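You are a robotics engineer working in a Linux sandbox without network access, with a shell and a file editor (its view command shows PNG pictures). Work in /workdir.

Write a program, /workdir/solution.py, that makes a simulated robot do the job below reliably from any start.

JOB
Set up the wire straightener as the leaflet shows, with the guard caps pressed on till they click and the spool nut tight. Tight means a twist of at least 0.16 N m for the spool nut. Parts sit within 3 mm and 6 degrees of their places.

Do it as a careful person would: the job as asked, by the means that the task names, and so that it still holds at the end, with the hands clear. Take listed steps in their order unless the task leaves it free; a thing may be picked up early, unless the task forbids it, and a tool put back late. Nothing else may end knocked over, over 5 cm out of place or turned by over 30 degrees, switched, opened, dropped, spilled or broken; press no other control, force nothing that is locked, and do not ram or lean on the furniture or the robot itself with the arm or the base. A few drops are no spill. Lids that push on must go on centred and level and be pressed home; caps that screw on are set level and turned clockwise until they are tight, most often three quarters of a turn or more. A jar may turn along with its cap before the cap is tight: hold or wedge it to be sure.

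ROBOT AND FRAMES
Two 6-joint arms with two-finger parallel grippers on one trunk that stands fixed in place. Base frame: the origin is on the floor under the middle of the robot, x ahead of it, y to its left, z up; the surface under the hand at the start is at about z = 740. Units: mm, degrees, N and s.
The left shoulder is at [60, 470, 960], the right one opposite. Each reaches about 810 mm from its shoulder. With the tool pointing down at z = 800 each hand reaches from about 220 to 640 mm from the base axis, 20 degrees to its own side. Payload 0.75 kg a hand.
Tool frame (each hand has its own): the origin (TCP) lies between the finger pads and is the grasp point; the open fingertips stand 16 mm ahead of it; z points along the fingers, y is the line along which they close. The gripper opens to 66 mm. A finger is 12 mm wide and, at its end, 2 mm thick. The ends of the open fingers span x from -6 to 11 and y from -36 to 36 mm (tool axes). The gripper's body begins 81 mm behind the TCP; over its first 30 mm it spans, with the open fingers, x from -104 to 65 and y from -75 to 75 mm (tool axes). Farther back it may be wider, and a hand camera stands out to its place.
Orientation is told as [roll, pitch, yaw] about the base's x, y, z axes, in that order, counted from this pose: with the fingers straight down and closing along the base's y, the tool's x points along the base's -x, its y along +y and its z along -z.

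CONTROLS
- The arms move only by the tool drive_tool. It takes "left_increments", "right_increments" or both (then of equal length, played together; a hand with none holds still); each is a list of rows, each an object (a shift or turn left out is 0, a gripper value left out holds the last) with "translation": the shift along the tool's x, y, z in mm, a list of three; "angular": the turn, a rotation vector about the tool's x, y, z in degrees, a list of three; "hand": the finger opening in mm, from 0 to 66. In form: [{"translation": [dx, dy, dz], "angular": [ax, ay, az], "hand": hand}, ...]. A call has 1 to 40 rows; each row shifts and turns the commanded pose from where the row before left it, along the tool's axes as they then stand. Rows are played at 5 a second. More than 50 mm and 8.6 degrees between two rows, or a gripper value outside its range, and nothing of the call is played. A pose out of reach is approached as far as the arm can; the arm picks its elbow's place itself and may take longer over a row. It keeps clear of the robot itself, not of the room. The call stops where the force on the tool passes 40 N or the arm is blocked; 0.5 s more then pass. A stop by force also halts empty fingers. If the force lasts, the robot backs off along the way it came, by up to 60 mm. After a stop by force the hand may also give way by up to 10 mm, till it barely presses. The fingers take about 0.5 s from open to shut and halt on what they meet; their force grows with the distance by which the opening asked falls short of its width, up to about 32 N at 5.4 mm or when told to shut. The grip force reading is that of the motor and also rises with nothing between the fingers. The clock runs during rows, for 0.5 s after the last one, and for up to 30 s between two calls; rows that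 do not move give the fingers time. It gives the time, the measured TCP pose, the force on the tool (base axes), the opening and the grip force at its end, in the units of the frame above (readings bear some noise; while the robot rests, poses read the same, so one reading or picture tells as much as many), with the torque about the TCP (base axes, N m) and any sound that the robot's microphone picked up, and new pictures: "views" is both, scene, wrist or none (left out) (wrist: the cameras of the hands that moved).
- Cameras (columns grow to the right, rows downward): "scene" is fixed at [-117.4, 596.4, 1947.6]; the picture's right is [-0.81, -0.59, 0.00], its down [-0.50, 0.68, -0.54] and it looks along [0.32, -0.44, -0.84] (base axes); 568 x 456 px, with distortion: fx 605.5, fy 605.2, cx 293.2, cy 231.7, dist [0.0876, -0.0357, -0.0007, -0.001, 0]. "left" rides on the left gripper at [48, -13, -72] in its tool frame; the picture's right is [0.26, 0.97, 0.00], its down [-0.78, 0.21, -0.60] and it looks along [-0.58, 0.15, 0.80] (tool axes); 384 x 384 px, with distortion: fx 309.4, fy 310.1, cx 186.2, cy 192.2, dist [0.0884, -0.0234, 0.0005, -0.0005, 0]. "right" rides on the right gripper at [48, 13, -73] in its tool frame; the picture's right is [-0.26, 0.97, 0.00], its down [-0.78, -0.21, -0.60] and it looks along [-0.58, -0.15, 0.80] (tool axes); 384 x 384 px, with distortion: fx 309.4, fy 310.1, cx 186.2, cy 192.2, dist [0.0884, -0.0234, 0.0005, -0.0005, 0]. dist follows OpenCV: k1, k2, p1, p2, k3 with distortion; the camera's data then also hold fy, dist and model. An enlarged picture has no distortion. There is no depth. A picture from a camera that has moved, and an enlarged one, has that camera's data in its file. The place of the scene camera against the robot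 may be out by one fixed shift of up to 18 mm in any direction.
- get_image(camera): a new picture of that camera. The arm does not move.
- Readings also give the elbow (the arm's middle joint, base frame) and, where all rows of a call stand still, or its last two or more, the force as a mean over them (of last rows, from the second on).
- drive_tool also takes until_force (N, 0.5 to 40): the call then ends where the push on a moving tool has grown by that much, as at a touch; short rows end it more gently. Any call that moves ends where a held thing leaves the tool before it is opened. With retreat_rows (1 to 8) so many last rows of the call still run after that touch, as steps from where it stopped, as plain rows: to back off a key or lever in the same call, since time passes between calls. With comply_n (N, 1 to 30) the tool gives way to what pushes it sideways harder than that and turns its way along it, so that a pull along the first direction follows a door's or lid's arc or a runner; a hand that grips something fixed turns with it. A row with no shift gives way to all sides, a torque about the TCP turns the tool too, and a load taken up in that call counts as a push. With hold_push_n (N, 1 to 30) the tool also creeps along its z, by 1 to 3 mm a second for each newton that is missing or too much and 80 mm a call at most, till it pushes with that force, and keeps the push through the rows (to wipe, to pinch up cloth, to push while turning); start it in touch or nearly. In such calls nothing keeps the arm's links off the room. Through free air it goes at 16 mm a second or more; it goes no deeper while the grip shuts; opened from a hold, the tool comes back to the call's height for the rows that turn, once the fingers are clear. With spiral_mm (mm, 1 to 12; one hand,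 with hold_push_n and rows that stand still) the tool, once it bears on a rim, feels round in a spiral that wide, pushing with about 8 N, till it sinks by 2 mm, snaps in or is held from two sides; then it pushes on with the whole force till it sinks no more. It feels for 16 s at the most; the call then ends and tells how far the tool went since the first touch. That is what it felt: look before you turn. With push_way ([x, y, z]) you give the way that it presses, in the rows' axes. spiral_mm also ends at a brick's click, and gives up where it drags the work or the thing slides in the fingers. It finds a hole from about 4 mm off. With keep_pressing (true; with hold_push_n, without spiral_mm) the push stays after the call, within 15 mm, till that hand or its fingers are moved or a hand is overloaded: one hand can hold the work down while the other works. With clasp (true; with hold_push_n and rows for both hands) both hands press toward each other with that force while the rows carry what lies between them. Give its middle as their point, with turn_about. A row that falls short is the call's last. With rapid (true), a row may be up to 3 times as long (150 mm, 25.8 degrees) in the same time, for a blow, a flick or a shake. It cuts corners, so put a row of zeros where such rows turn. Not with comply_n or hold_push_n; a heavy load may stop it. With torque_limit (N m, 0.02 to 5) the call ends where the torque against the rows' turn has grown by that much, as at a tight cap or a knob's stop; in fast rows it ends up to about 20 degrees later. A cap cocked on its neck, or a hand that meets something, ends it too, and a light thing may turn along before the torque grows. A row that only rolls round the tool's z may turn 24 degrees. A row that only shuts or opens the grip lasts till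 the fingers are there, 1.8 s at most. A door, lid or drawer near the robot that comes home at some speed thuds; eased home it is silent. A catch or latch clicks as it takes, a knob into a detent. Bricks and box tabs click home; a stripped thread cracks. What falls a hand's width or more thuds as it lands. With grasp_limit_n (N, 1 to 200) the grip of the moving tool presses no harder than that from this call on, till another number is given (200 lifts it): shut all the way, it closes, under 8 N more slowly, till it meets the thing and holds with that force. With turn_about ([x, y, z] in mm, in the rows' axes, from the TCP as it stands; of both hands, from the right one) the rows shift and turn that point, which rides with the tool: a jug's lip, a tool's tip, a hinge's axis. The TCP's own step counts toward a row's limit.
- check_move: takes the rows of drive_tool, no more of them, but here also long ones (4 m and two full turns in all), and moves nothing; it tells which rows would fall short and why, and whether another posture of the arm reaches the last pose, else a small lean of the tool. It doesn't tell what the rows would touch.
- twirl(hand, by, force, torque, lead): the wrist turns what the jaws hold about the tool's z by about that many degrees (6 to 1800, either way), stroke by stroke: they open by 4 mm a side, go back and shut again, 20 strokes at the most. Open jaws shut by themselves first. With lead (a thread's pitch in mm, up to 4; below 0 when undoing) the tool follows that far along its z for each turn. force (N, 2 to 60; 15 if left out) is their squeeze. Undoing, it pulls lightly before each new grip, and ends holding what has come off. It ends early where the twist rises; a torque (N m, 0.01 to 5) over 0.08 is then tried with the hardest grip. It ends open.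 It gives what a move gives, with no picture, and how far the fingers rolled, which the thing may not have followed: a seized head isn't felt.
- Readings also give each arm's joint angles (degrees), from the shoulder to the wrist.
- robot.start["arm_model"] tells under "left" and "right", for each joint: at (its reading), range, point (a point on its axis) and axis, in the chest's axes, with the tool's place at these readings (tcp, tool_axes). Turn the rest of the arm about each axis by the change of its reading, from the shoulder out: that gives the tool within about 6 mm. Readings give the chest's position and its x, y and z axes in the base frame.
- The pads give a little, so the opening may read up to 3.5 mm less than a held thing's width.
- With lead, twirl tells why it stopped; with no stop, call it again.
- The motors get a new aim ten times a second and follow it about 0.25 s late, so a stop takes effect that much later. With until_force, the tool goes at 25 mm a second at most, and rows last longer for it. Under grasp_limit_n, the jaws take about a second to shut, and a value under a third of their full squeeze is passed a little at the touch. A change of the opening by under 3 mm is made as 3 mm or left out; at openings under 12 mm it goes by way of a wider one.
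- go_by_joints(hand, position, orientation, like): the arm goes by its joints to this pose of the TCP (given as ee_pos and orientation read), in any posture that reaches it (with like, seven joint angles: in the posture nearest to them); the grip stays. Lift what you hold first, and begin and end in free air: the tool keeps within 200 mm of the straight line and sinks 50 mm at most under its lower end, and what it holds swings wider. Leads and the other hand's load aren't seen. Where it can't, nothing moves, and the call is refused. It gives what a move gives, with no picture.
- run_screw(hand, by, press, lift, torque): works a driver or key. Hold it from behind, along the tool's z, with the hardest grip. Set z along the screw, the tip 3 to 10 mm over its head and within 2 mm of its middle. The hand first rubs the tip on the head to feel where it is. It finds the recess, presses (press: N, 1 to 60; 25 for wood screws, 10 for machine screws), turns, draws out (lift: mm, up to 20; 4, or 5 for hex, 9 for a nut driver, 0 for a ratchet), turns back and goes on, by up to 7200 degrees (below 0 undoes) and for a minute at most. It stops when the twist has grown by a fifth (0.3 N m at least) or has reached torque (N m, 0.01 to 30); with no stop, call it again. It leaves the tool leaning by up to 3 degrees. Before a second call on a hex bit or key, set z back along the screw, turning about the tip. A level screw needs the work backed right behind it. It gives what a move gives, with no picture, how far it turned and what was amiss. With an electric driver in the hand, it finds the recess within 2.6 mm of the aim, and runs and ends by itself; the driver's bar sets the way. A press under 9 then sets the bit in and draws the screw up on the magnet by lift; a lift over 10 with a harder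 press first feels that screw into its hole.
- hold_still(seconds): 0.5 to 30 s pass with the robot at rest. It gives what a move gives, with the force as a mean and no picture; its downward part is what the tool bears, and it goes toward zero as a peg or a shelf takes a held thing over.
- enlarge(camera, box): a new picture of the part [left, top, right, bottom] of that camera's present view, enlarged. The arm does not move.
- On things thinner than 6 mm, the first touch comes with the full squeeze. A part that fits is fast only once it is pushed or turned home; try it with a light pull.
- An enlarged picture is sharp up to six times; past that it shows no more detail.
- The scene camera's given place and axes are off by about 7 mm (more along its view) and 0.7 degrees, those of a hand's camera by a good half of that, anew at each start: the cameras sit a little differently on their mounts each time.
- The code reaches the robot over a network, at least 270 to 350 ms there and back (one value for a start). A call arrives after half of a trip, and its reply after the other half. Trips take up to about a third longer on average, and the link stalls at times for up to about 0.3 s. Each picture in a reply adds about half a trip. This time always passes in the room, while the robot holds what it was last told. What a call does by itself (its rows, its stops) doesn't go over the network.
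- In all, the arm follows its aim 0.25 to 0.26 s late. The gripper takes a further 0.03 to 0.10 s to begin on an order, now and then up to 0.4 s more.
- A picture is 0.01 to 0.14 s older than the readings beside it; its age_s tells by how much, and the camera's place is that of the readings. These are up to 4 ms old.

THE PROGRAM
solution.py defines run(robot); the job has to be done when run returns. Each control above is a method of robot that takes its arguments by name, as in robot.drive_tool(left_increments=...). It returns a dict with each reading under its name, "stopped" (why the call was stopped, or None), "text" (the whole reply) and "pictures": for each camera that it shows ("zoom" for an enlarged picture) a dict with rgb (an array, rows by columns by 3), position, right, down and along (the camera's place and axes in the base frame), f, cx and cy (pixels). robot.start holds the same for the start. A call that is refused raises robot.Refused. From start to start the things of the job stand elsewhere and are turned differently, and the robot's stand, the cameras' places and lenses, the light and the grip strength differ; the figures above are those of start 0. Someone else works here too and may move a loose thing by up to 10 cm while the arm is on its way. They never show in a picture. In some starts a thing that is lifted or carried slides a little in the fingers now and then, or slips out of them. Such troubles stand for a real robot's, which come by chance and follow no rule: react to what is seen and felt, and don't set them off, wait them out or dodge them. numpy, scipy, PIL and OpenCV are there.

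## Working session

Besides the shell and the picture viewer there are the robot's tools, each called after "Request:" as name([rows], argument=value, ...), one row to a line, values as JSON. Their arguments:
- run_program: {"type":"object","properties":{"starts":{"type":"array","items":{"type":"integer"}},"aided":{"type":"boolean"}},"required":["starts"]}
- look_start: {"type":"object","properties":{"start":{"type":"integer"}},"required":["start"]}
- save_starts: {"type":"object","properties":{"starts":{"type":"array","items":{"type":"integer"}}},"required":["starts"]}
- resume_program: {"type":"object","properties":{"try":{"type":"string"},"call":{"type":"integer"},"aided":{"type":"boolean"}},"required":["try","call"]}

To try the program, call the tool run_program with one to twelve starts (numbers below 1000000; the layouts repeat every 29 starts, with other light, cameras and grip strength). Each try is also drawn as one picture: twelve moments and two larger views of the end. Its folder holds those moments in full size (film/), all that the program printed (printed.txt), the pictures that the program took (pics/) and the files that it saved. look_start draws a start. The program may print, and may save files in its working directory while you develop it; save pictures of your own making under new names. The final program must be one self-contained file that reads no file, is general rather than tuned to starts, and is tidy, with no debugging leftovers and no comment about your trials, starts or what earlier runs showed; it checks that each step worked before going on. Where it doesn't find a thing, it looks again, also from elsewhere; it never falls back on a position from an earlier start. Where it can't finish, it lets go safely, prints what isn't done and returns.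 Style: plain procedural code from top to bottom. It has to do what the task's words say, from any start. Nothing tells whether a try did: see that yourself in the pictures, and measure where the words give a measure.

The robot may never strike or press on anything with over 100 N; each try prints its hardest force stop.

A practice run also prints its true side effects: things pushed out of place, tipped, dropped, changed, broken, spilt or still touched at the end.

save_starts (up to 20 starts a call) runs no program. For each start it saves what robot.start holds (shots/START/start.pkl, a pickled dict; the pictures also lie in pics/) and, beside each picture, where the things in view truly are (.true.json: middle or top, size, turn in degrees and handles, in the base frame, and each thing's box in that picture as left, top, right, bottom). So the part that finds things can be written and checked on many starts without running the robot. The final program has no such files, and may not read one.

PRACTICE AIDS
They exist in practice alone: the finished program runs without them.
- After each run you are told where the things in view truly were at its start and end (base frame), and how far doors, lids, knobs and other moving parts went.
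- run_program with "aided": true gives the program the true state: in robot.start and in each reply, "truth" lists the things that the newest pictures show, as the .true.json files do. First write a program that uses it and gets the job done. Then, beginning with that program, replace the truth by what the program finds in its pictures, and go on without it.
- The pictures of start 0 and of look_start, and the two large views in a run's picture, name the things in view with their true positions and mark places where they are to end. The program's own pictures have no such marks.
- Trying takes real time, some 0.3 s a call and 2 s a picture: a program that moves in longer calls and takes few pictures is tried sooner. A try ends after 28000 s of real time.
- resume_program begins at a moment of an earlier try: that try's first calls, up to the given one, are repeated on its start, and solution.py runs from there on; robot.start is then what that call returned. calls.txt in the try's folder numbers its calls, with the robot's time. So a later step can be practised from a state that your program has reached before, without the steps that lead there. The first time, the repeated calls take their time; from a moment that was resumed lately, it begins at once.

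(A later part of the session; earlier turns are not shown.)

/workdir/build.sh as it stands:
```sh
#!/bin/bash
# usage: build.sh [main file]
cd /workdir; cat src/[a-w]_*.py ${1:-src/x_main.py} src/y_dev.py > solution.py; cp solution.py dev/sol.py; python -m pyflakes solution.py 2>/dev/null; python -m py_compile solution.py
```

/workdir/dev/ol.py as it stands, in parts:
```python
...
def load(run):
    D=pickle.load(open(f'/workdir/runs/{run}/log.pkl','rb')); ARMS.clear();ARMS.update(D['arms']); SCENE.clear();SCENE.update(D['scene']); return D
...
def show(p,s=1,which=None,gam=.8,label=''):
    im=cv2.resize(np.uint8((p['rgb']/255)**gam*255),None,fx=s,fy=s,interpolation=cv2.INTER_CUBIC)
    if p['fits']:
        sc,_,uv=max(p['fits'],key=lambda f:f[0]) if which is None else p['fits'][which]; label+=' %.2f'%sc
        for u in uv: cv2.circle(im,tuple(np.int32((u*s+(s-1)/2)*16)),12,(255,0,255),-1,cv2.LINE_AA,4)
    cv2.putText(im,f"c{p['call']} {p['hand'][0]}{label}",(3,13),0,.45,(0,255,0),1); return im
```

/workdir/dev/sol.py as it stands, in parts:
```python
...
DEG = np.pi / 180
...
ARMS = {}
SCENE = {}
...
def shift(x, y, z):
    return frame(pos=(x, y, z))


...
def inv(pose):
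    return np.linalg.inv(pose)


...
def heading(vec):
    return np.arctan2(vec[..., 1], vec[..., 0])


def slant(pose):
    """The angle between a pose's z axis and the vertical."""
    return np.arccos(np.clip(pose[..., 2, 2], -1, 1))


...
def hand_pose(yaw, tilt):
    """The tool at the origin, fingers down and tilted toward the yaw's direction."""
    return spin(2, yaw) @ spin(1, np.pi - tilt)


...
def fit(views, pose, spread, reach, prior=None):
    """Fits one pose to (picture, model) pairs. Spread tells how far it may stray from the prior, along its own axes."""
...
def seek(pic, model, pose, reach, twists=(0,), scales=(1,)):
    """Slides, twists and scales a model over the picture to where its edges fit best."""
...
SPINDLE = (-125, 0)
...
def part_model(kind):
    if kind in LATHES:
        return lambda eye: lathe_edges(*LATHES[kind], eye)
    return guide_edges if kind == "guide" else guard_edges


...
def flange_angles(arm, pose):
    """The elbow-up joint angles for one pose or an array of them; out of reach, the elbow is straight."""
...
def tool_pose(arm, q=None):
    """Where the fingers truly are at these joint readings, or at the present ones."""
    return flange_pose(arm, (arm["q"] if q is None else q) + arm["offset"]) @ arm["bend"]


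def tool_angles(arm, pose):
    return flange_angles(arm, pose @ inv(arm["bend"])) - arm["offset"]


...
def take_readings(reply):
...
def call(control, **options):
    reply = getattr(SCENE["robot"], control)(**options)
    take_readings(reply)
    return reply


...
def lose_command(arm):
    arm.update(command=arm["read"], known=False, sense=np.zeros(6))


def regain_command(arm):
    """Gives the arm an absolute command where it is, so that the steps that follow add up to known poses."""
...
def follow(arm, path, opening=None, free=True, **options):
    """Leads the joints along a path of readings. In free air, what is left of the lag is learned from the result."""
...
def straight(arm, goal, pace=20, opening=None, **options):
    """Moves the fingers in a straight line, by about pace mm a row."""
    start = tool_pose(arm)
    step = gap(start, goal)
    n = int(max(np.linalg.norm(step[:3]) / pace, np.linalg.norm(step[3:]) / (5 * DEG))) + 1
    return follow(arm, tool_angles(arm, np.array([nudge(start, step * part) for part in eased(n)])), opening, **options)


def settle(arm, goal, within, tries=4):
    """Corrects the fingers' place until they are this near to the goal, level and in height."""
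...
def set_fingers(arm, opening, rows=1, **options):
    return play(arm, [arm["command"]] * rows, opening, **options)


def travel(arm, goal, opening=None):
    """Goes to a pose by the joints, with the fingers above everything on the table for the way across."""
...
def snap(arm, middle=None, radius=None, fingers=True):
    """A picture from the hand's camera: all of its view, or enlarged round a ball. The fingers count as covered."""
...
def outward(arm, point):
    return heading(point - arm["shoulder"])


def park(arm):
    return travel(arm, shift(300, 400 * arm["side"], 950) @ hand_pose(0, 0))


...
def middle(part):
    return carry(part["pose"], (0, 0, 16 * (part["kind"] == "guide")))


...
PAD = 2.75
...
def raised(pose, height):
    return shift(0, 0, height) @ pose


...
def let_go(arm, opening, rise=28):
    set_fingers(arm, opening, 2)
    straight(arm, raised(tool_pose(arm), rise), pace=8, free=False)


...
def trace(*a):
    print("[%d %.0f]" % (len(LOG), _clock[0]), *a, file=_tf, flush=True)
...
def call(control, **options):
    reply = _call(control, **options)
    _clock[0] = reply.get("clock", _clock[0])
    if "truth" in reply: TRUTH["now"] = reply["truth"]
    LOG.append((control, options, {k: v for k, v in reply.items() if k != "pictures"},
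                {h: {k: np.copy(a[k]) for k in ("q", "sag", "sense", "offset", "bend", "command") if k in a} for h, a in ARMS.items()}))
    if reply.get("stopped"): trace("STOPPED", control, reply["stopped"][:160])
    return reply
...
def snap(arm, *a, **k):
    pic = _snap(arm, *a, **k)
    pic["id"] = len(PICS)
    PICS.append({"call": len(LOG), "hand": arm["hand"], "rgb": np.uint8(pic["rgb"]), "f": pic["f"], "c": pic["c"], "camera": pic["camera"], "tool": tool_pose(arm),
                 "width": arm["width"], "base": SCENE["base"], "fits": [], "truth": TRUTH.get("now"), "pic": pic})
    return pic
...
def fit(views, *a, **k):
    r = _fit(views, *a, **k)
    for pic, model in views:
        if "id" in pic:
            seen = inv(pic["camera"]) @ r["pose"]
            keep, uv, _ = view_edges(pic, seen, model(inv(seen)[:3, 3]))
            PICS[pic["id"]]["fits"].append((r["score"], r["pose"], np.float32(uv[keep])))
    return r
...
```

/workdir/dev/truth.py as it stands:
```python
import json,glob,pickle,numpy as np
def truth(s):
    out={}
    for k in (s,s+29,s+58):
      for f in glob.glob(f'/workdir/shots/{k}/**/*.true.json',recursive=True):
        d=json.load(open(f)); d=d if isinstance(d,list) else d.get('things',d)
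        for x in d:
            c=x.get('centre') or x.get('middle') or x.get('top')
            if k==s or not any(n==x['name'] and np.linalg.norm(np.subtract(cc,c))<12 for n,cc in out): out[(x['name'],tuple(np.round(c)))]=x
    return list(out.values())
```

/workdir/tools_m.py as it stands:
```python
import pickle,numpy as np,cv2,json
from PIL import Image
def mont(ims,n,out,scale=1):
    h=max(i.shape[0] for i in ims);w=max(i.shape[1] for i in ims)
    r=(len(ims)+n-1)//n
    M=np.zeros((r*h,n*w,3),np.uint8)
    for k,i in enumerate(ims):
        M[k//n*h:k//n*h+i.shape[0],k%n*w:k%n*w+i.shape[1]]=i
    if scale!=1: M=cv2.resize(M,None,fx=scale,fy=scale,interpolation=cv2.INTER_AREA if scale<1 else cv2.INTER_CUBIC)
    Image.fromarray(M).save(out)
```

```bash
cd /workdir; grep -v scan runs/012_start21/trace.txt | head -30 | cut -c1-150; sed -n '/survey/,$p' runs/012_start14/trace.txt | cut -c1-420
```

```text
[11 17] mount left [-2.57 -0.97  4.73 -0.    0.    0.01] [np.float64(0.83), np.float64(0.83), np.float64(0.83)]
[13 21] spot 464 -50 [244. 298.] [np.float64(0.18), np.float64(0.17)]
[15 24] spot 465 -66 [241. 302.] [np.float64(0.18), np.float64(0.17)]
[17 27] spot 454 18 [308. 304.] [np.float64(0.12), np.float64(0.18)]
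[19 30] spot 460 -22 [288. 239.] [np.float64(0.19), np.float64(0.19), np.float64(0.17), np.float64(0.18), np.float64(0.18), np.float64(0.17)]
[21 36] spot 577 -51 [270. 258.] [np.float64(0.22), np.float64(0.2), np.float64(0.26), np.float64(0.23), np.float64(0.24), np.float64(0.24)]
[23 39] spot 498 -63 [316. 239.] [np.float64(0.31), np.float64(0.3)]
[25 43] spot 459 29 [204. 307.] [np.float64(0.16), np.float64(0.18)]
[27 46] spot 463 -20 [229. 290.] [np.float64(0.18), np.float64(0.13), np.float64(0.19), np.float64(0.16), np.float64(0.19), np.float64(0.17)]
[29 51] spot 453 -85 [288. 236.] [np.float64(0.15), np.float64(0.15), np.float64(0.22), np.float64(0.18), np.float64(0.19), np.float64(0.14)]
[31 55] spot 462 -74 [242. 297.] [np.float64(0.16), np.float64(0.16)]
Traceback (most recent call last):
  File "solution.py", line 1418, in run
    _run(robot)
    ~~~~^^^^^^^
  File "solution.py", line 1367, in run
    trace("survey", ok, survey())
                        ~~~~~~^^
  File "solution.py", line 1016, in survey
    if any(part["worth"] > SURE - 0.08 for part in near) or not wanted(blob["place"]) or not (blob["whole"] or kind == "guard"):
                                                                ~~~~~~^^^^^^^^^^^^^^^
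  File "solution.py", line 1016, in <lambda>
TypeError: 'NoneType' object is not subscriptable
[33 60] real 88
[91 177] survey True True
[91 177] ===== guide [142.8   0.    0. ]
[91 177] plan left 17.6 tilt 12 > 12 lift 0 seat
[93 183] examine 49 guide 1.31 [-2.6 -0.5  0.5] 1 gap 2.7
[93 183] plan left 17.6 tilt 13 > 12 lift 0 seat
[96 190] take 0.5 -1.3 width -1.1
[99 195] held 50 0.96 [-0.1  0.  -0.1] [-0.2 -0.7  0.1]
[100 195] base 51 0.84 55 [-0.  -0.5  2.2 -0.1 -0.1 -0.2]
[105 202] ready [ 0.9  1.8 -0. ]
[106 203] feel 0 [-0.4  0.1 -7.5] [-7.8  8.5  3. ]
[107 204] down [-0.1 -0.  -1.7] [-0.6 -0.1  7.1]
[111 209] placed 52 0.95 [-0.1 -0.9 -2.   1.   0.4  0.1]
[112 214] plan right 8.6 tilt 30 > 30 lift 0 seat
[114 219] examine 53 guide 1.00 [ 2.6  1.5 -1.8] 1 gap -10.7
[114 219] plan right 8.3 tilt 30 > 30 lift 0 seat
[119 226] take 1.0 0.7 width -1.0
[122 232] held 54 0.72 [ 1.4 -0.3  0.4] [-0.2 -0.5 -0.6]
[123 232] base 55 0.85 200 [ 0.3 -0.8 -2.4  0.2  0.3  0.4]
[128 239] ready [-0.2  1.7  1.9]
[129 240] feel 0 [-0.1  0.  -4.4] [ 1.  -0.4  4.9]
[130 241] down [0.  0.2 0.5] [-0.9 -1.2  5.9]
[134 246] placed 56 0.78 [ 0.7 -0.2 -0.3  0.4 -0.1 -0.7]
[134 246] ===== guide [-72.   0.   0.]
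[135 250] plan left 4.6 tilt 12 > 12 lift 0 seat
[137 254] examine 57 guide 1.29 [-3.3  0.2 -0.2] 1 gap 2.1
[137 254] plan left 4.7 tilt 13 > 12 lift 0 seat
[141 260] take 1.3 -0.6 width -1.1
[144 265] held 58 0.94 [-0.1  0.  -0.4] [-0.2 -0.6  0.3]
[145 265] base 59 0.86 56 [-0.2  0.9  1.  -0.2 -0.3 -0.4]
[147 268] ready [ 0.1  0.4 -1. ]
[148 270] feel 0 [ 2.4 -2.1  0.3] [-1.5  1.6  6.6]
[149 271] feel 0 [ 2.9 -2.5  0.2] [ 2.5 -3.6  9. ]
[150 274] feel 0.8 [ 2.3 -2.2  0.3] [-2.2  1.9  3. ]
[151 278] feel 1.6 [ 1.6 -0.2  0.2] [-2.9  3.6  1.9]
[152 281] feel 2.4 [ 3.1 -1.4  0.3] [ 5.6 -7.8  0.6]
[154 282] held 60 0.96 [ 0.   0.  -0.2] [-0.1 -0.4  0.1]
[155 282] base 61 0.82 75 [ 0.3  0.5 -0.6  0.  -0.1 -0.1]
[160 289] ready [ 1.4 -0.6  0.5]
[161 290] feel 0 [ 0.8 -0.2  0.5] [-0.1 -0.6  9.5]
[162 291] feel 0 [ 0.7 -0.1  0.3] [-3.2  3.   8.9]
[163 295] feel 0.8 [ 0.3 -0.  -0. ] [-12.4  13.3   5.3]
[164 298] feel 1.6 [-0.1  0.6 -6.5] [ 4.8 -6.2  0.5]
[165 299] down [-0.5  0.6  0.4] [ 3.1 -4.4  7.6]
[169 303] placed 62 0.93 [-0.5 -1.4  0.3  1.   0.4 -0.1]
[169 303] ===== brass roller [-12.   10.5  21.8]
[170 308] plan right 5.3 tilt 18 > 18 lift 0 seat
[172 312] examine 63 brass roller 1.29 [-1.  -0.4  2.5] 0 gap -0.1
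[172 312] plan right 5.3 tilt 18 > 18 lift 0 seat
[175 318] take 0.9 0.3 width -1.1
[178 323] held 64 0.94 [ 0.5 -0.   0.3] [-0.1 -0.1  0. ]
[179 323] base 65 0.91 65 [-0.8 -0.5  0.3 -0.2  0.1  0.1]
[184 330] ready [-0.  -0.7  0.1]
[185 331] feel 0 [ 0.4 -0.1 -2.3] [0.7 0.9 6.5]
[186 332] feel 0 [ 0.2 -0.3 -5.4] [-0.1  0.2  2. ]
[187 334] down [ 0.2 -0.2  0.6] [2.1 1.5 4.2]
[191 338] placed 66 0.88 [ 0.   0.3 -1.1  0.5 -0.1  0. ]
[191 338] ===== brass roller [32.  10.5 21.8]
[191 338] plan right 5.0 tilt 6 > 6 lift 0 seat
[193 343] examine 67 brass roller 1.26 [-1.3  0.2  1.8] 0 gap -1.1
[193 343] plan right 5.0 tilt 6 > 6 lift 0 seat
[196 349] take 0.3 0.1 width -1.3
[199 354] held 68 0.86 [-0.2 -0.  -0.4] [ 0.  -0.6 -0. ]
[200 354] base 69 0.94 208 [0.2 0.4 0.4 0.4 0.2 0.1]
[204 360] ready [-0.   0.4  0.9]
[205 361] feel 0 [ 2.8  0.9 -0.3] [1.7 2.7 3.5]
[206 362] feel 0 [ 2.8  0.8 -0.8] [2.  1.8 4.4]
[207 366] feel 0.8 [ 1.3  2.4 -0.5] [-12.8 -14.    4.3]
[208 369] feel 1.6 [ 0.5  0.9 -2.6] [-14.6 -16.1   2.8]
[209 371] down [0.5 1.7 7.9] [-0.9  0.4 11.4]
[213 375] placed 70 0.87 [-0.1  0.  -1.3 -0.  -0.4  0. ]
[213 375] ===== brass roller [76.  10.5 21.8]
[213 375] plan right 4.9 tilt 2 > 0 lift 0 seat
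[215 379] examine 71 brass roller 1.25 [-1.   0.4  3.3] 0 gap -0.7
[215 379] plan right 4.9 tilt 0 > 0 lift 0 seat
[219 387] take 1.2 0.0 width -1.1
[222 392] held 72 0.88 [0.3 0.  0.1] [ 0.2 -0.4  0. ]
[223 392] base 73 0.93 187 [ 0.4  0.  -0.2  0.  -0.  -0. ]
[228 398] ready [-0.5 -0.7  0.6]
[229 400] feel 0 [-0.4  0.2 -6.1] [-1.5 -1.7  3.4]
[230 401] down [-0.8  0.1 -0.2] [-4.9 -6.2  6. ]
[234 405] placed 74 0.87 [ 0.  -0.7 -0.9  0.  -0.3  0. ]
[234 405] ===== nylon roller [ 10.  -10.5  21.8]
[234 405] plan right 6.4 tilt 12 > 12 lift 8 seat
[236 411] examine 75 nylon roller 1.13 [-0.2  0.3  0.6] 0 gap -0.9
[236 411] plan right 6.4 tilt 12 > 12 lift 8 seat
[241 419] take 1.3 -0.4 width -2.2
[244 425] held 76 0.89 [ 0.9 -0.   1.7] [ 0.6  2.3 -0.1]
[245 425] base 77 0.91 117 [-0.7  0.1  0.5 -0.1  0.1 -0. ]
[250 431] ready [0.1 1.9 3.7]
[251 433] feel 0 [ 1.4  0.7 -1.1] [-4.6 -5.4  6.8]
[252 434] feel 0 [ 1.4  0.8 -1.1] [-3.1 -4.1  6.8]
[253 437] feel 0.8 [ 1.8  0.8 -1.1] [-11.  -14.1   5. ]
[254 440] feel 1.6 [ 2.3 -0.  -1.1] [-11.1 -13.5   3.6]
[255 444] feel 2.4 [ 0.  -0.6 -4.8] [-11.8 -13.    1.8]
[256 445] down [-0.2 -0.4  0.7] [-3.6 -4.4  3.3]
[260 449] placed 78 0.86 [ 0.6  0.1 -1.2  0.1 -0.   0. ]
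[260 449] ===== nylon roller [ 54.  -10.5  21.8]
[260 449] plan right 6.9 tilt 0 > 0 lift 4 seat
[262 456] examine 79 nylon roller 1.18 [-1.   0.4  1.9] 0 gap -0.7
[262 456] plan right 6.9 tilt 0 > 0 lift 4 seat
[267 465] take 1.1 -0.5 width -1.5
[270 471] held 80 0.87 [ 0.2 -0.   0. ] [ 0.1 -0.2  0. ]
[271 471] base 81 0.89 141 [ 0.4 -0.2 -0.7 -0.2 -0.   0. ]
[272 473] ready [-0.1  0.2  0.2]
[273 475] feel 0 [-0.  -0.2 -4.8] [1.7 1.3 5.1]
[274 476] down [ 0.1 -0.4 -0.5] [0.4 2.6 3.9]
[278 480] placed 82 0.86 [ 0.4  0.1 -0.5  0.3  0.1  0. ]
[278 480] ===== guard [32.   0.  35.2]
[278 480] plan right 4.1 tilt 6 > 6 lift 0 seat
[280 485] examine 83 guard 1.14 [-0.2  3.5 -1.5] 0 gap 10.5
[280 485] plan right 4.2 tilt 6 > 6 lift 0 seat
[286 494] take 0.7 0.1 width -0.8
[289 500] held 84 0.74 [0.2 0.1 0.1] [ 1.4 -0.1  0.1]
[290 500] base 85 0.95 11 [-0.   0.   0.3  0.   0.1 -0. ]
[291 502] ready [ 0.1  0.  -1.5]
[292 504] feel 0 [ 0.6  0.2 -0.8] [-13.  -13.5   7.6]
[293 505] feel 0 [ 1.   0.6 -0.8] [-12.  -14.8   6.1]
[294 508] feel 0.8 [ 2.1  1.5 -0.6] [-12.3 -13.1   5.1]
[295 511] feel 1.6 [-0.6  4.1 -1.2] [-7.9 -7.2  0.9]
[296 515] feel 2.4 [-0.3  4.2 -2.8] [-10.  -11.1   1.2]
[297 516] down [0.4 3.9 2.8] [-6.8 -6.8  3.2]
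[301 521] placed 86 0.82 [ 3.9  0.1  2.4  1.  -0.4 -0.2]
[301 521] ===== cap [-40.   18.   46.2]
[302 526] plan left 5.7 tilt 13 > 12 lift 0 seat
[304 529] examine 87 cap 0.94 [-1.5  0.6  0.2] 0 gap -1.9
[304 529] plan left 5.7 tilt 12 > 12 lift 0 seat
[311 541] take 0.1 -0.2 width -1.0
[314 547] held 88 0.73 [-0.6  0.3 -0.8] [-0.9  0.6  0.2]
[315 547] base 89 0.77 73 [-0.2  0.3 -0.4  0.  -0.1 -0.1]
[320 554] ready [-0.8  1.9 -1.7]
[321 555] feel 0 [ 1.3 -0.9 -2. ] [-3.6  4.5  5.2]
[322 556] feel 0 [ 0.1 -0.7 -5.4] [-12.3  15.    1.1]
[323 558] down [ 1.  -0.9  2.6] [-0.1  1.4  5.6]
[324 559] press 6 [ 1.3 -1.2  0.2] [-0.7  1.6 12. ] [] ['right_gripper_width', 'right_finger_force', 'right_joint angles', 'right_elbow', "left joints allow a turn about the tool's z of", 'chest position', 'chest axes', 'pictures']
[325 560] press 12 [ 1.8 -1.5 -1.6] [-4.3  6.8 16.8] [] 
[326 562] press 18 [ 2.2 -1.8 -1.9] [-3.9  5.  21.8] [] 
[327 563] press 24 [ 2.5 -2.  -2.1] [-14.   16.2  27. ] [] 
[332 569] placed 90 0.82 [-0.2 -0.1  0.   1.8 -0.5  0. ]
[332 569] ===== cap [104.  -18.   46.2]
[332 569] plan left 7.7 tilt 24 > 24 lift 0 seat
[334 573] examine 91 cap 0.87 [-4.   0.7  0.6] 2 gap -2.0
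[337 578] scan 93 cap cap [504. 259. 755.] 1 1.06
[337 578] plan left 8.4 tilt 30 > 30 lift 0 seat
[339 587] examine 94 cap 0.91 [-1.6 -1.2  0.3] 1 gap -1.7
[339 587] plan left 8.4 tilt 29 > 30 lift 0 seat
[342 600] examine 95 cap 1.00 [-0.5  0.4  1.2] 1 gap -0.6
[342 600] plan left 8.2 tilt 29 > 30 lift 0 seat
[345 614] examine 96 cap 0.83 [ 0.5 -0.7 -1.4] 1 gap -1.9
[348 622] scan 98 cap cap [504. 259. 756.] 0 1.07
[348 622] plan left 8.7 tilt 24 > 24 lift 0 seat
[350 629] examine 99 cap 1.03 [-2.3  0.7 -0.4] 0 gap -1.9
[350 629] plan left 8.7 tilt 24 > 24 lift 0 seat
[353 636] take 0.8 0.5 width -1.0
[356 643] held 100 0.76 [ 0.3  0.2 -0.7] [ 0.3 -0.7  0.1]
[357 643] base 101 0.78 52 [ 0.8  1.1  1.3 -0.  -0.  -0.2]
[362 650] ready [ 0.1  1.5 -1.2]
[363 651] feel 0 [-0.7  0.1 -5.6] [-8.9 16.3  3.2]
[364 652] down [-0.5 -0.7  0.9] [0.5 0.1 4.6]
[365 654] press 6 [-0.4 -1.1 -1. ] [-6.8 12.2 10.2] [] ['right_gripper_width', 'right_finger_force', 'right_joint angles', 'right_elbow', "left joints allow a turn about the tool's z of", 'chest position', 'chest axes', 'pictures']
[366 655] press 12 [-0.4 -1.3 -1.6] [-5.4  7.7 14.7] [] 
[367 656] press 18 [-0.1 -1.7 -2.6] [-10.1  19.6  21.5] [] 
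[368 658] STOPPED drive_tool stopped in row 4 (left hand): the force on the tool passed its limit at 40 N (the readings are from after the stop); the commanded pose is now the measured one
[368 658] press 24 [-0.2 -1.7 -2.7] [-0.1 -1.2  2.5] [] 
[373 664] placed 102 0.83 [ 0.5 -0.7 -2.1  0.1  0.2 -0. ]
[373 664] ===== ring [-125.    0.    5.]
[373 664] plan left 6.4 tilt 1 > 0 lift 0 seat
[377 674] examine 103 ring 1.20 [-2.8  0.2  1.7] 0 gap -1.7
[377 674] plan left 6.7 tilt 0 > 0 lift 0 seat
[379 678] examine 104 ring 1.22 [ 0.1 -0.4  0.6] 0 gap -1.0
[379 678] plan left 6.7 tilt 0 > 0 lift 0 seat
[386 689] take 2.3 -1.0 width -1.1
[389 694] held 105 0.88 [ 0.2  0.2 -0.5] [0.5 0.2 0. ]
[390 694] base 106 0.92 70 [-1.  -2.  -1.  -0.2 -0.2  0.2]
[395 701] ready [-0.8  0.3 -1.6]
[396 702] feel 0 [ 0.1  0.1 -3.8] [ 1.8 -3.1  3.8]
[397 705] down [ 0.5 -0.3  0. ] [ 1.7 -1.8  3.3]
[401 710] placed 107 0.77 [-0.3  0.5 -1.3  0.4  0.1  0. ]
[401 710] ===== spool [-125.    0.   27.]
[401 710] plan left 3.6 tilt 6 > 6 lift 0 seat
[403 716] examine 108 spool 1.24 [-2.6  1.3 -0.6] 0 gap -0.8
[403 716] plan left 3.6 tilt 6 > 6 lift 0 seat
[411 727] take 0.5 -0.5 width -1.6
[414 732] held 109 0.94 [-0.4  0.1 -0.2] [-0.1 -0.6  0. ]
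[415 732] base 110 0.94 40 [ 0.   0.2 -0.5 -0.  -0.1 -0.1]
[420 739] ready [ 0.4 -0.7 -0.2]
[421 740] feel 0 [-0.8  0.1 -6.7] [-7.8  6.5  1. ]
[422 743] down [-0.2  0.2  0.5] [-2.2  1.7  4. ]
[426 748] placed 111 0.83 [-0.1 -0.4 -0.4  0.5  0.1 -0. ]
[426 748] ===== nut [-125.    0.   52.]
[426 748] plan left 5.2 tilt 1 > 0 lift 0 seat
[428 755] examine 112 nut 1.07 [-1.6  1.1 -2.4] 1 gap -1.3
[428 755] plan left 5.0 tilt 1 > 0 lift 0 seat
[431 762] take 0.5 -0.5 width -2.4
[434 770] held 113 0.73 [ 1.6 -0.1  0.7] [-0.1 -3.5  0. ]
[435 770] base 114 0.77 15 [-0.5 -2.  -0.9  0.  -0.1  0.2]
[440 777] ready [-0.1 -0.5 -0.8]
[441 778] feel 0 [ 1.3 -2.2 -0.5] [11.5 -8.6 10.6]
[442 779] feel 0 [ 1.4 -2.1 -0.5] [ 8.8 -7.   7.3]
[443 783] feel 0.8 [ 1.3 -1.8 -0.8] [ 7.  -7.4  7.8]
[444 786] feel 1.6 [ 1.  -1.8 -0.8] [ 4.3 -5.   2.9]
[445 789] feel 2.4 [-0.5 -0.5 -4.9] [ 8.9 -9.7 -2. ]
[446 821] STOPPED twirl the arm has no room for the strokes
[446 821] twirl [-6.5  3.  -2.5] clock: 821.2 | left_ee_pos: [462.5, 112.8, 819.3] | left_orientation: [-3.4, -3.7, 141.3] | left_wrist_force: [16.1, -14.8, 0.6] | left_ft_torque: [0.09, 0.37, 0.08] | left_gripper_width: 25.8 | left_finger_force: 15.7 | left_joint angles: [42.8, 49.2, 0.0, 58.8, -3.2, 75.9, -175.2] | left_elbow: [254.8, 288.8, 1111.0] | right_ee_pos: [299.1, -401.9, 952.8] | right_orientation: [-1.5,
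[450 826] placed 115 0.81 [ 1.5 -0.9  7.4  1.3  0.1 -0. ]
[454 838] real 1309
```

```bash
cd /workdir; cat > tmp/p.py <<'E'
from ol import *
D=load('012_start14'); P=D['pics']
mont([show(P[i],1,label=f' #{i}',gam=.65,which=-1) for i in (50,51,54,56,84,85,86,88,89,90,102,113,114,115,107,111)],4,'tmp/a.png')
L=D['log']; print(L[445][2]['text']); print(list(L[445][2]))
for i,l in enumerate(L):
    t=l[2].get('text','')
    for line in t.split('\n'):
        if any(w in line.lower() for w in ('sound','click','heard','thud','microph')): print(i+1,line[:150])
E
./py tmp/p.py; tail -5 runs/012_start14/printed.txt | cut -c1-600
```

```text
clock: 821.2
left_ee_pos: [462.5, 112.8, 819.3]
left_orientation: [-3.4, -3.7, 141.3]
left_wrist_force: [16.1, -14.8, 0.6]
left_ft_torque: [0.09, 0.37, 0.08]
left_gripper_width: 25.8
left_finger_force: 15.7
left_joint angles: [42.8, 49.2, 0.0, 58.8, -3.2, 75.9, -175.2]
left_elbow: [254.8, 288.8, 1111.0]
right_ee_pos: [299.1, -401.9, 952.8]
right_orientation: [-1.5, 0.5, 2.6]
right_wrist_force: [-0.1, 0.8, 0.0]
right_ft_torque: [-0.02, -0.04, 0.0]
right_gripper_width: 66.0
right_finger_force: 0.0
right_joint angles: [16.9, -16.2, 0.0, 128.2, -1.4, 68.9, 14.8]
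right_elbow: [33.9, -477.9, 1265.0]
chest position: [0.1, -0.1, 960.0]
chest axes: [[1.0, 0.0, 0.0], [0.0, 1.0, 0.0], [0.0, 0.0, 1.0]]
stops so far: 1, the hardest at 40 N
fingers rolled: 163.0
strokes: 5
stopped: the arm has no room for the strokes
['stopped', 'text', 'clock', 'left_ee_pos', 'left_orientation', 'left_wrist_force', 'left_ft_torque', 'left_gripper_width', 'left_finger_force', 'left_joint angles', 'left_elbow', 'right_ee_pos', 'right_orientation', 'right_wrist_force', 'right_ft_torque', 'right_gripper_width', 'right_finger_force', 'right_joint angles', 'right_elbow', 'chest position', 'chest axes', 'stops so far', 'fingers rolled', 'strokes']
325 heard: snap
366 heard: snap
```

View /workdir/tmp/a.png

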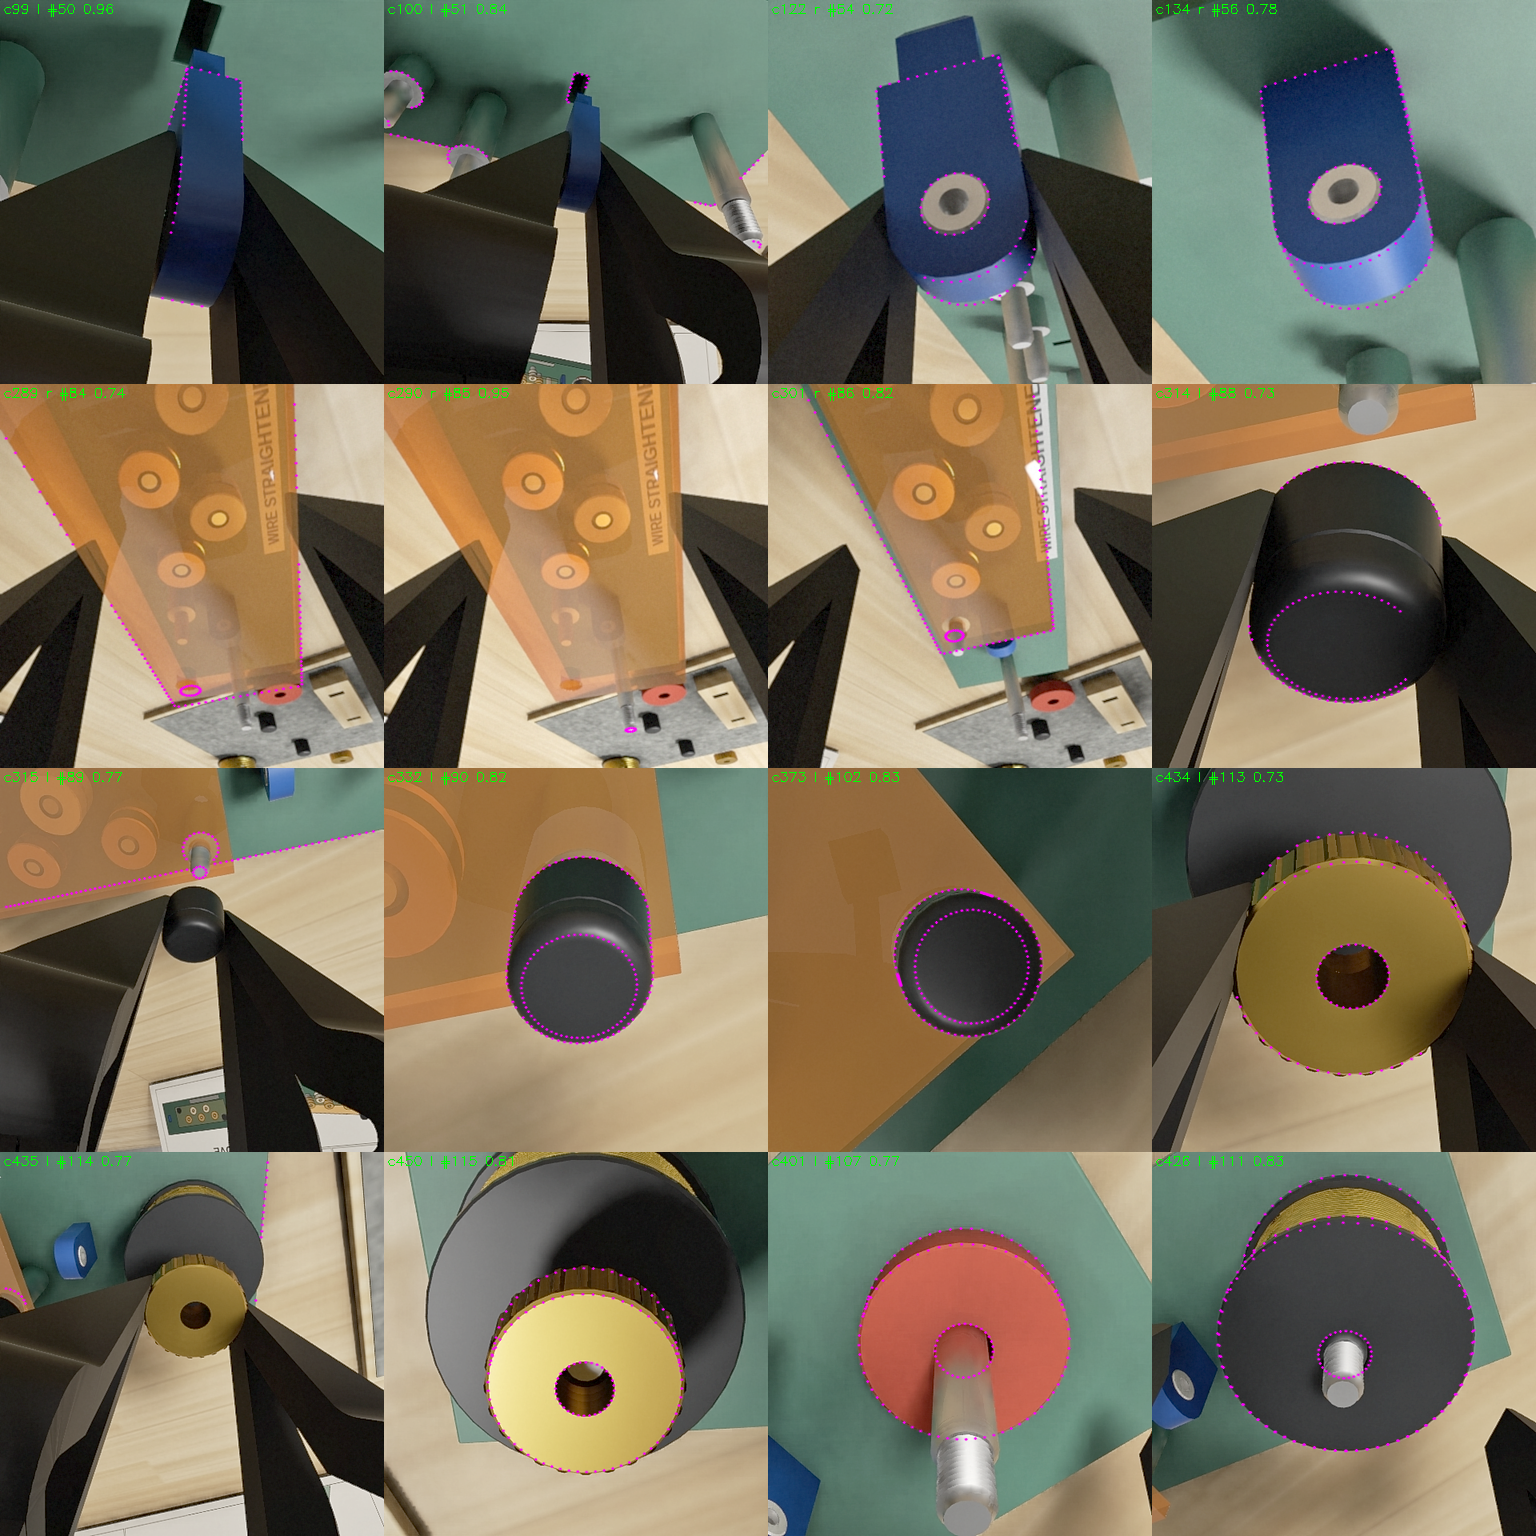

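```bash
cd /workdir; cat > tmp/res.py <<'E'
def resume(robot, run, n):
    D = pickle.load(open("/workdir/runs/%s/log.pkl" % run, "rb"))
    ARMS.update(D["arms"]); SCENE.update(D["scene"], robot=robot)
    for h, a in D["log"][n - 1][3].items(): ARMS[h].update(a)
    take_readings(robot.start)
    for a in ARMS.values(): a["known"] = True
    return D
E
cat tmp/res.py > tmp/m2.py; cat >> tmp/m2.py <<'E'
def run(robot):
    resume(robot, "012_start14", 445)
    arm = ARMS["left"]
    let_go(arm, 40, 25)
    regain_command(arm)
    nut = {"kind": "nut", "pose": SCENE["base"] @ shift(*SPINDLE, 61)}
    def look():
        pic = snap(arm, middle(nut), 30)
        f = fit([(pic, part_model("nut"))], seek(pic, part_model("nut"), nut["pose"], 30), [2, 2, 4, .02, .02, .02], 12)
        nut["pose"] = f["pose"]; trace("nut", pic["id"], round(f["score"], 2), (inv(SCENE["base"]) @ f["pose"])[:3, 3], slant(f["pose"]) / DEG)
    look()
    out = outward(arm, middle(nut))
    for stroke in range(12):
        c = middle(nut)
        def at(a): return shift(*c) @ shift(0, 0, 3) @ hand_pose(out + a * DEG, 0) @ shift(0, 0, 5 - 16.3)
        travel(arm, raised(at(120), 22), 38); straight(arm, at(120), pace=6); settle(arm, at(120), (1, 1), 3)
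        set_fingers(arm, 0, 3, grasp_limit_n=15)
        row = []
        for a in range(120, -120, -40):
            r = follow(arm, tool_angles(arm, np.array([raised(at(b), -1.5 - (120 - b) / 240) for b in np.linspace(a - 8, a - 40, 5)])), free=False)
            row.append("%.2f/%.1f" % (r["left_ft_torque"][2], (flange_angles(arm, arm["command"]) - arm["q"])[5] / DEG))
        trace("stroke", row, (tool_pose(arm) - at(-120))[:3, 3], arm["width"], r["left_finger_force"], r.get("heard"))
        let_go(arm, 38, 22); look()
        if abs(r["left_ft_torque"][2]) > 0.22: break
    park(arm)
E
./build.sh tmp/m2.py; sed -n 444,446p runs/012_start14/calls.txt | cut -c1-100
```

```text
444 785.8 s drive_tool
445 789.0 s drive_tool
446 821.2 s twirl
```

Request:
resume_program(try="012_start14", call=445)

```text
start 14: the program ran to its end; ended at 1174 s after 188 calls; force stops 2, the hardest at 43 N; side effects: none; picture: runs/013_start14/film.png
truly, at the start (base frame, mm): straightener base middle [422.0, -7.0, 779.0], turned -109.0 degrees; brake ring middle [464.0, 203.0, 754.0], turned 6.0 degrees; wire spool middle [594.0, 373.0, 766.0], turned -18.0 degrees; brass roller middle [454.0, -208.0, 758.0], turned -15.0 degrees; nylon roller middle [451.0, -406.0, 758.0], turned -16.0 degrees; brass roller middle [494.0, -301.0, 758.0], turned 73.0 degrees; nylon roller middle [400.0, -455.0, 749.0], turned -17.0 degrees; brass roller middle [400.0, -219.0, 758.0], turned 91.0 degrees; roller guard middle [575.0, -320.0, 764.0], turned -90.0 degrees; wire guide middle [420.0, 290.0, 773.0], turned -90.0 degrees; wire guide middle [420.0, 225.0, 773.0], turned -90.0 degrees; spool nut middle [468.0, 444.0, 748.0], turned 113.0 degrees; guard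 cap middle [500.0, 258.0, 757.0], turned 171.0 degrees; guard cap middle [495.0, 355.0, 757.0], turned -109.0 degrees; spool board middle [495.0, 310.0, 751.0], turned -90.0 degrees; roller board middle [495.0, -320.0, 750.0], turned -90.0 degrees
truly, at the end (base frame, mm): straightener base middle [440.0, -13.0, 779.0], turned -117.0 degrees; brake ring middle [496.0, 99.0, 764.0], turned -47.0 degrees; wire spool middle [496.0, 99.0, 786.0], turned -81.0 degrees; nylon roller middle [426.0, -17.0, 781.0], turned 40.0 degrees; nylon roller middle [407.0, -56.0, 781.0], turned -38.0 degrees; roller guard middle [426.0, -41.0, 794.0], turned -117.0 degrees; wire guide middle [376.0, -140.0, 769.0], turned -117.0 degrees; wire guide middle [472.0, 51.0, 769.0], turned -117.0 degrees; spool nut middle [496.0, 99.0, 812.0], turned -37.0 degrees; guard cap middle [378.0, -98.0, 806.0], turned -127.0 degrees; guard cap middle [474.0, 15.0, 806.0], turned -128.0 degrees; spool board middle [494.0, 311.0, 751.0], turned -90.0 degrees; roller board middle [495.0, -320.0, 750.0], turned -90.0 degrees
```

```bash
cd /workdir; cut -c1-220 runs/013_start14/trace.txt; cat > tmp/p.py <<'E'
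from ol import *
D=load('012_start21'); P=D['pics']
mont([show(P[i],1,label=f' #{i}',gam=.8) for i in (3,7,9)],3,'tmp/a.png')
E
./py tmp/p.py
```

```text
[4 794] nut 0 0.79 [-124.65   -1.64   62.36] 0.22544048421280968
[15 816] stroke ['0.01/0.6', '0.08/0.5', '0.07/0.1', '0.09/0.5', '0.02/0.5', '0.05/0.5'] [-0.62 -1.11 -1.34] 28.3 15.1 None
[18 819] nut 1 0.73 [-124.63   -0.13   61.46] 1.416791428059814
[28 844] stroke ['0.03/0.5', '0.09/0.4', '0.06/0.4', '0.07/0.4', '0.06/0.5', '0.07/0.4'] [-1.25 -0.69 -3.46] 26.2 14.1 None
[31 847] nut 2 0.74 [-124.46   -0.31   60.24] 2.007596915045971
[42 874] stroke ['0.00/0.3', '0.07/0.6', '0.07/0.8', '0.11/0.8', '0.10/0.8', '0.01/0.6'] [ 0.64  0.26 -3.31] 26.2 14.0 None
[45 877] nut 3 0.74 [-124.57   -0.1    59.41] 1.979770937452106
[58 906] stroke ['-0.06/0.4', '0.02/0.6', '0.06/0.6', '0.07/0.7', '0.05/0.6', '0.05/0.7'] [-2.95 -1.46 -3.02] 26.5 14.7 None
[61 909] nut 4 0.74 [-124.41   -0.12   58.66] 2.209359371894933
[72 936] stroke ['0.00/0.5', '0.07/0.7', '-0.01/0.5', '0.08/0.6', '0.06/0.5', '0.08/0.7'] [-0.05 -0.15 -1.87] 26.2 13.5 None
[75 938] nut 5 0.73 [-124.4    -0.34   57.8 ] 1.7513706532846778
[88 968] stroke ['0.04/0.6', '0.09/0.5', '0.09/0.6', '0.08/0.4', '0.07/0.5', '0.12/0.8'] [-0.32 -0.1  -2.1 ] 26.2 14.6 None
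[91 971] nut 6 0.73 [-124.72   -0.51   56.43] 1.847916821470962
[104 1000] stroke ['0.04/0.5', '0.05/0.7', '0.11/0.8', '0.02/0.3', '0.09/0.6', '0.10/0.4'] [-1.33 -0.87 -3.1 ] 26.2 15.4 None
[107 1003] nut 7 0.77 [-124.37   -0.28   56.26] 2.3091304555841683
[120 1032] stroke ['-0.03/0.5', '0.08/0.8', '0.01/0.4', '0.07/0.7', '0.03/0.7', '0.06/0.7'] [-0.41 -0.22 -3.14] 26.2 14.6 None
[123 1036] nut 8 0.78 [-124.86   -0.8    54.21] 1.3170815004723
[136 1064] stroke ['0.02/0.5', '0.13/0.6', '0.06/0.6', '0.11/0.6', '0.10/0.6', '0.01/0.4'] [ 1.51 -0.47 -0.21] 26.2 15.3 None
[139 1067] nut 9 0.83 [-124.39   -0.15   54.74] 0.9434997980404779
[149 1094] stroke ['0.02/0.7', '0.05/0.2', '0.23/1.8', '0.17/1.4', '0.04/0.6', '0.14/0.8'] [10.61  4.69 -1.21] 20.5 15.2 None
[152 1097] nut 10 0.81 [-124.81   -1.18   54.31] 0.6059445125204987
[161 1120] STOPPED drive_tool stopped in row 4 (left hand): the held thing left the tool; the commanded pose is now the measured one
[164 1126] stroke ['0.01/0.5', '0.13/0.9', '0.02/0.0', '0.10/0.7', '0.01/0.3', '0.03/0.8'] [8.09 8.58 1.71] 0.0 19.6 None
[167 1129] nut 11 0.17 [-126.55    3.6    51.36] 2.2176443011958935
[182 1161] stroke ['0.15/0.7', '0.09/0.5', '0.05/0.3', '0.14/0.7', '0.07/0.3', '0.16/0.9'] [ 0.53  3.64 -5.43] 0.0 8.1 None
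[183 1162] STOPPED drive_tool stopped in row 1 (left hand): the force on the tool passed its limit at 43 N (the readings are from after the stop); the commanded pose is now the measured one
[185 1164] nut 12 0.28 [-126.11    8.39   47.95] 5.734291156574106
[188 1174] real 837
```

View /workdir/tmp/a.png

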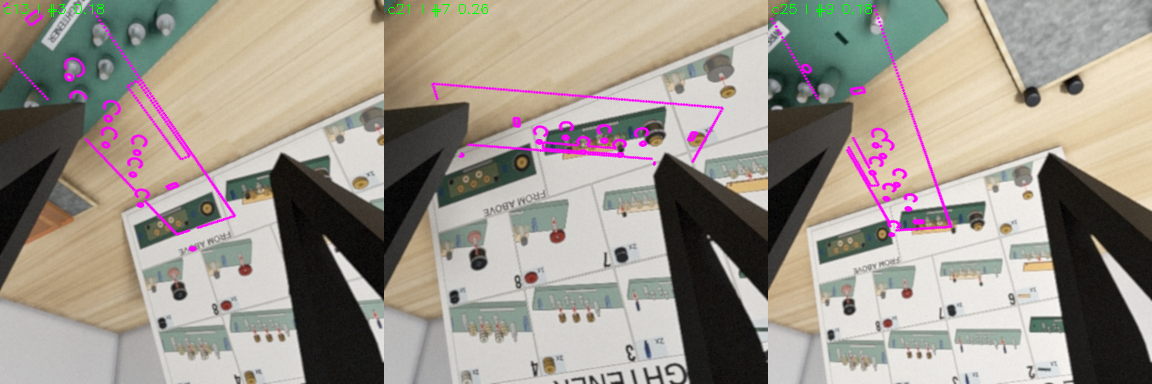

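```bash
cd /workdir; cat tmp/res.py > tmp/m2.py; cat >> tmp/m2.py <<'E'
def run(robot):
    resume(robot, "013_start14", 139)
    arm = ARMS["left"]
    nut = {"kind": "nut", "pose": SCENE["base"] @ shift(-124.4, -0.2, 54.7)}
    def look():
        pic = snap(arm, middle(nut), 30)
        f = fit([(pic, part_model("nut"))], seek(pic, part_model("nut"), nut["pose"], 30), [2, 2, 4, .02, .02, .02], 12)
        nut["pose"] = f["pose"]; trace("nut", pic["id"], round(f["score"], 2), (inv(SCENE["base"]) @ f["pose"])[:3, 3], slant(f["pose"]) / DEG)
    out = outward(arm, middle(nut))
    c = middle(nut)
    def at(a): return shift(*c) @ shift(0, 0, 3) @ hand_pose(out + a * DEG, 0) @ shift(-PAD, 0, 5 - 16.3)
    def tw(r): return "%.2f" % (np.dot(r["left_ft_torque"], arm["read"][:3, 2])), arm["width"], r["left_finger_force"], r.get("heard"), np.round(tool_pose(arm)[:3, 3] - c, 1), round((heading(-tool_pose(arm)[:, 0]) - out) / DEG)
    travel(arm, raised(at(120), 22), 38); straight(arm, at(120), pace=6); settle(arm, at(120), (1, 1), 3)
    set_fingers(arm, 0, 3, grasp_limit_n=200)
    for a in range(120, -120, -60):
        r = follow(arm, tool_angles(arm, np.array([raised(at(b), -1) for b in np.linspace(a - 6, a - 60, 10)])), free=False, torque_limit=0.25)
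        trace("stroke", tw(r))
        if r["stopped"]: break
    for k in range(8):
        r = call("drive_tool", left_increments=[{"angular": [0, 0, 2.5]}])
        trace("more", tw(r))
    lose_command(arm)
    let_go(arm, 38, 22); look()
    park(arm)
E
./build.sh tmp/m2.py
```

```text
(no output)
```

Request:
resume_program(try="013_start14", call=139)

```text
start 14: the program ran to its end; ended at 304 s after 24 calls; force stops 1, the hardest at 42 N; side effects: none; picture: runs/014_start14/film.png
truly, at the start (base frame, mm): straightener base middle [422.0, -7.0, 779.0], turned -109.0 degrees; brake ring middle [464.0, 203.0, 754.0], turned 6.0 degrees; wire spool middle [594.0, 373.0, 766.0], turned -18.0 degrees; brass roller middle [454.0, -208.0, 758.0], turned -15.0 degrees; nylon roller middle [451.0, -406.0, 758.0], turned -16.0 degrees; brass roller middle [494.0, -301.0, 758.0], turned 73.0 degrees; nylon roller middle [400.0, -455.0, 749.0], turned -17.0 degrees; brass roller middle [400.0, -219.0, 758.0], turned 91.0 degrees; roller guard middle [575.0, -320.0, 764.0], turned -90.0 degrees; wire guide middle [420.0, 290.0, 773.0], turned -90.0 degrees; wire guide middle [420.0, 225.0, 773.0], turned -90.0 degrees; spool nut middle [468.0, 444.0, 748.0], turned 113.0 degrees; guard cap middle [500.0, 258.0, 757.0], turned 171.0 degrees; guard cap middle [495.0, 355.0, 757.0], turned -109.0 degrees; spool board middle [495.0, 310.0, 751.0], turned -90.0 degrees; roller board middle [495.0, -320.0, 750.0], turned -90.0 degrees
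truly, at the end (base frame, mm): straightener base middle [422.0, -7.0, 779.0], turned -109.0 degrees; brake ring middle [483.0, 175.0, 754.0], turned 9.0 degrees; wire spool middle [602.0, 353.0, 766.0], turned -15.0 degrees; brass roller middle [454.0, -208.0, 758.0], turned -15.0 degrees; nylon roller middle [451.0, -406.0, 758.0], turned -16.0 degrees; brass roller middle [494.0, -301.0, 758.0], turned 73.0 degrees; nylon roller middle [400.0, -455.0, 749.0], turned -17.0 degrees; brass roller middle [400.0, -219.0, 758.0], turned 91.0 degrees; roller guard middle [575.0, -320.0, 764.0], turned -90.0 degrees; wire guide middle [375.0, -142.0, 769.0], turned -110.0 degrees; wire guide middle [438.0, 194.0, 773.0], turned -87.0 degrees; spool nut middle [468.0, 444.0, 748.0], turned 112.0 degrees; guard cap middle [515.0, 232.0, 757.0], turned 175.0 degrees; roller board middle [495.0, -320.0, 750.0], turned -90.0 degrees; spool board middle [507.0, 284.0, 751.0], turned -86.0 degrees
```

```bash
cd /workdir; sed -n 583,585p runs/013_start14/calls.txt | cut -c1-100
```

```text
583 1067.2 s drive_tool
584 1067.6 s enlarge
585 1076.8 s drive_tool
```

Request:
resume_program(try="013_start14", call=584)

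```text
start 14: the program ran to its end; ended at 1109 s after 23 calls; force stops 0; side effects: none; picture: runs/015_start14/film.png
truly, at the start (base frame, mm): straightener base middle [422.0, -7.0, 779.0], turned -109.0 degrees; brake ring middle [464.0, 203.0, 754.0], turned 6.0 degrees; wire spool middle [594.0, 373.0, 766.0], turned -18.0 degrees; brass roller middle [454.0, -208.0, 758.0], turned -15.0 degrees; nylon roller middle [451.0, -406.0, 758.0], turned -16.0 degrees; brass roller middle [494.0, -301.0, 758.0], turned 73.0 degrees; nylon roller middle [400.0, -455.0, 749.0], turned -17.0 degrees; brass roller middle [400.0, -219.0, 758.0], turned 91.0 degrees; roller guard middle [575.0, -320.0, 764.0], turned -90.0 degrees; wire guide middle [420.0, 290.0, 773.0], turned -90.0 degrees; wire guide middle [420.0, 225.0, 773.0], turned -90.0 degrees; spool nut middle [468.0, 444.0, 748.0], turned 113.0 degrees; guard cap middle [500.0, 258.0, 757.0], turned 171.0 degrees; guard cap middle [495.0, 355.0, 757.0], turned -109.0 degrees; spool board middle [495.0, 310.0, 751.0], turned -90.0 degrees; roller board middle [495.0, -320.0, 750.0], turned -90.0 degrees
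truly, at the end (base frame, mm): straightener base middle [422.0, -7.0, 779.0], turned -109.0 degrees; wire spool middle [463.0, 111.0, 786.0], turned -80.0 degrees; nylon roller middle [409.0, -13.0, 781.0], turned 48.0 degrees; nylon roller middle [395.0, -55.0, 781.0], turned -31.0 degrees; roller guard middle [412.0, -37.0, 794.0], turned -109.0 degrees; wire guide middle [375.0, -142.0, 769.0], turned -110.0 degrees; wire guide middle [446.0, 61.0, 769.0], turned -109.0 degrees; spool nut middle [463.0, 111.0, 812.0], turned -30.0 degrees; guard cap middle [371.0, -100.0, 806.0], turned -119.0 degrees; guard cap middle [452.0, 25.0, 806.0], turned -120.0 degrees; spool board middle [494.0, 311.0, 751.0], turned -90.0 degrees; roller board middle [495.0, -320.0, 750.0], turned -90.0 degrees
```

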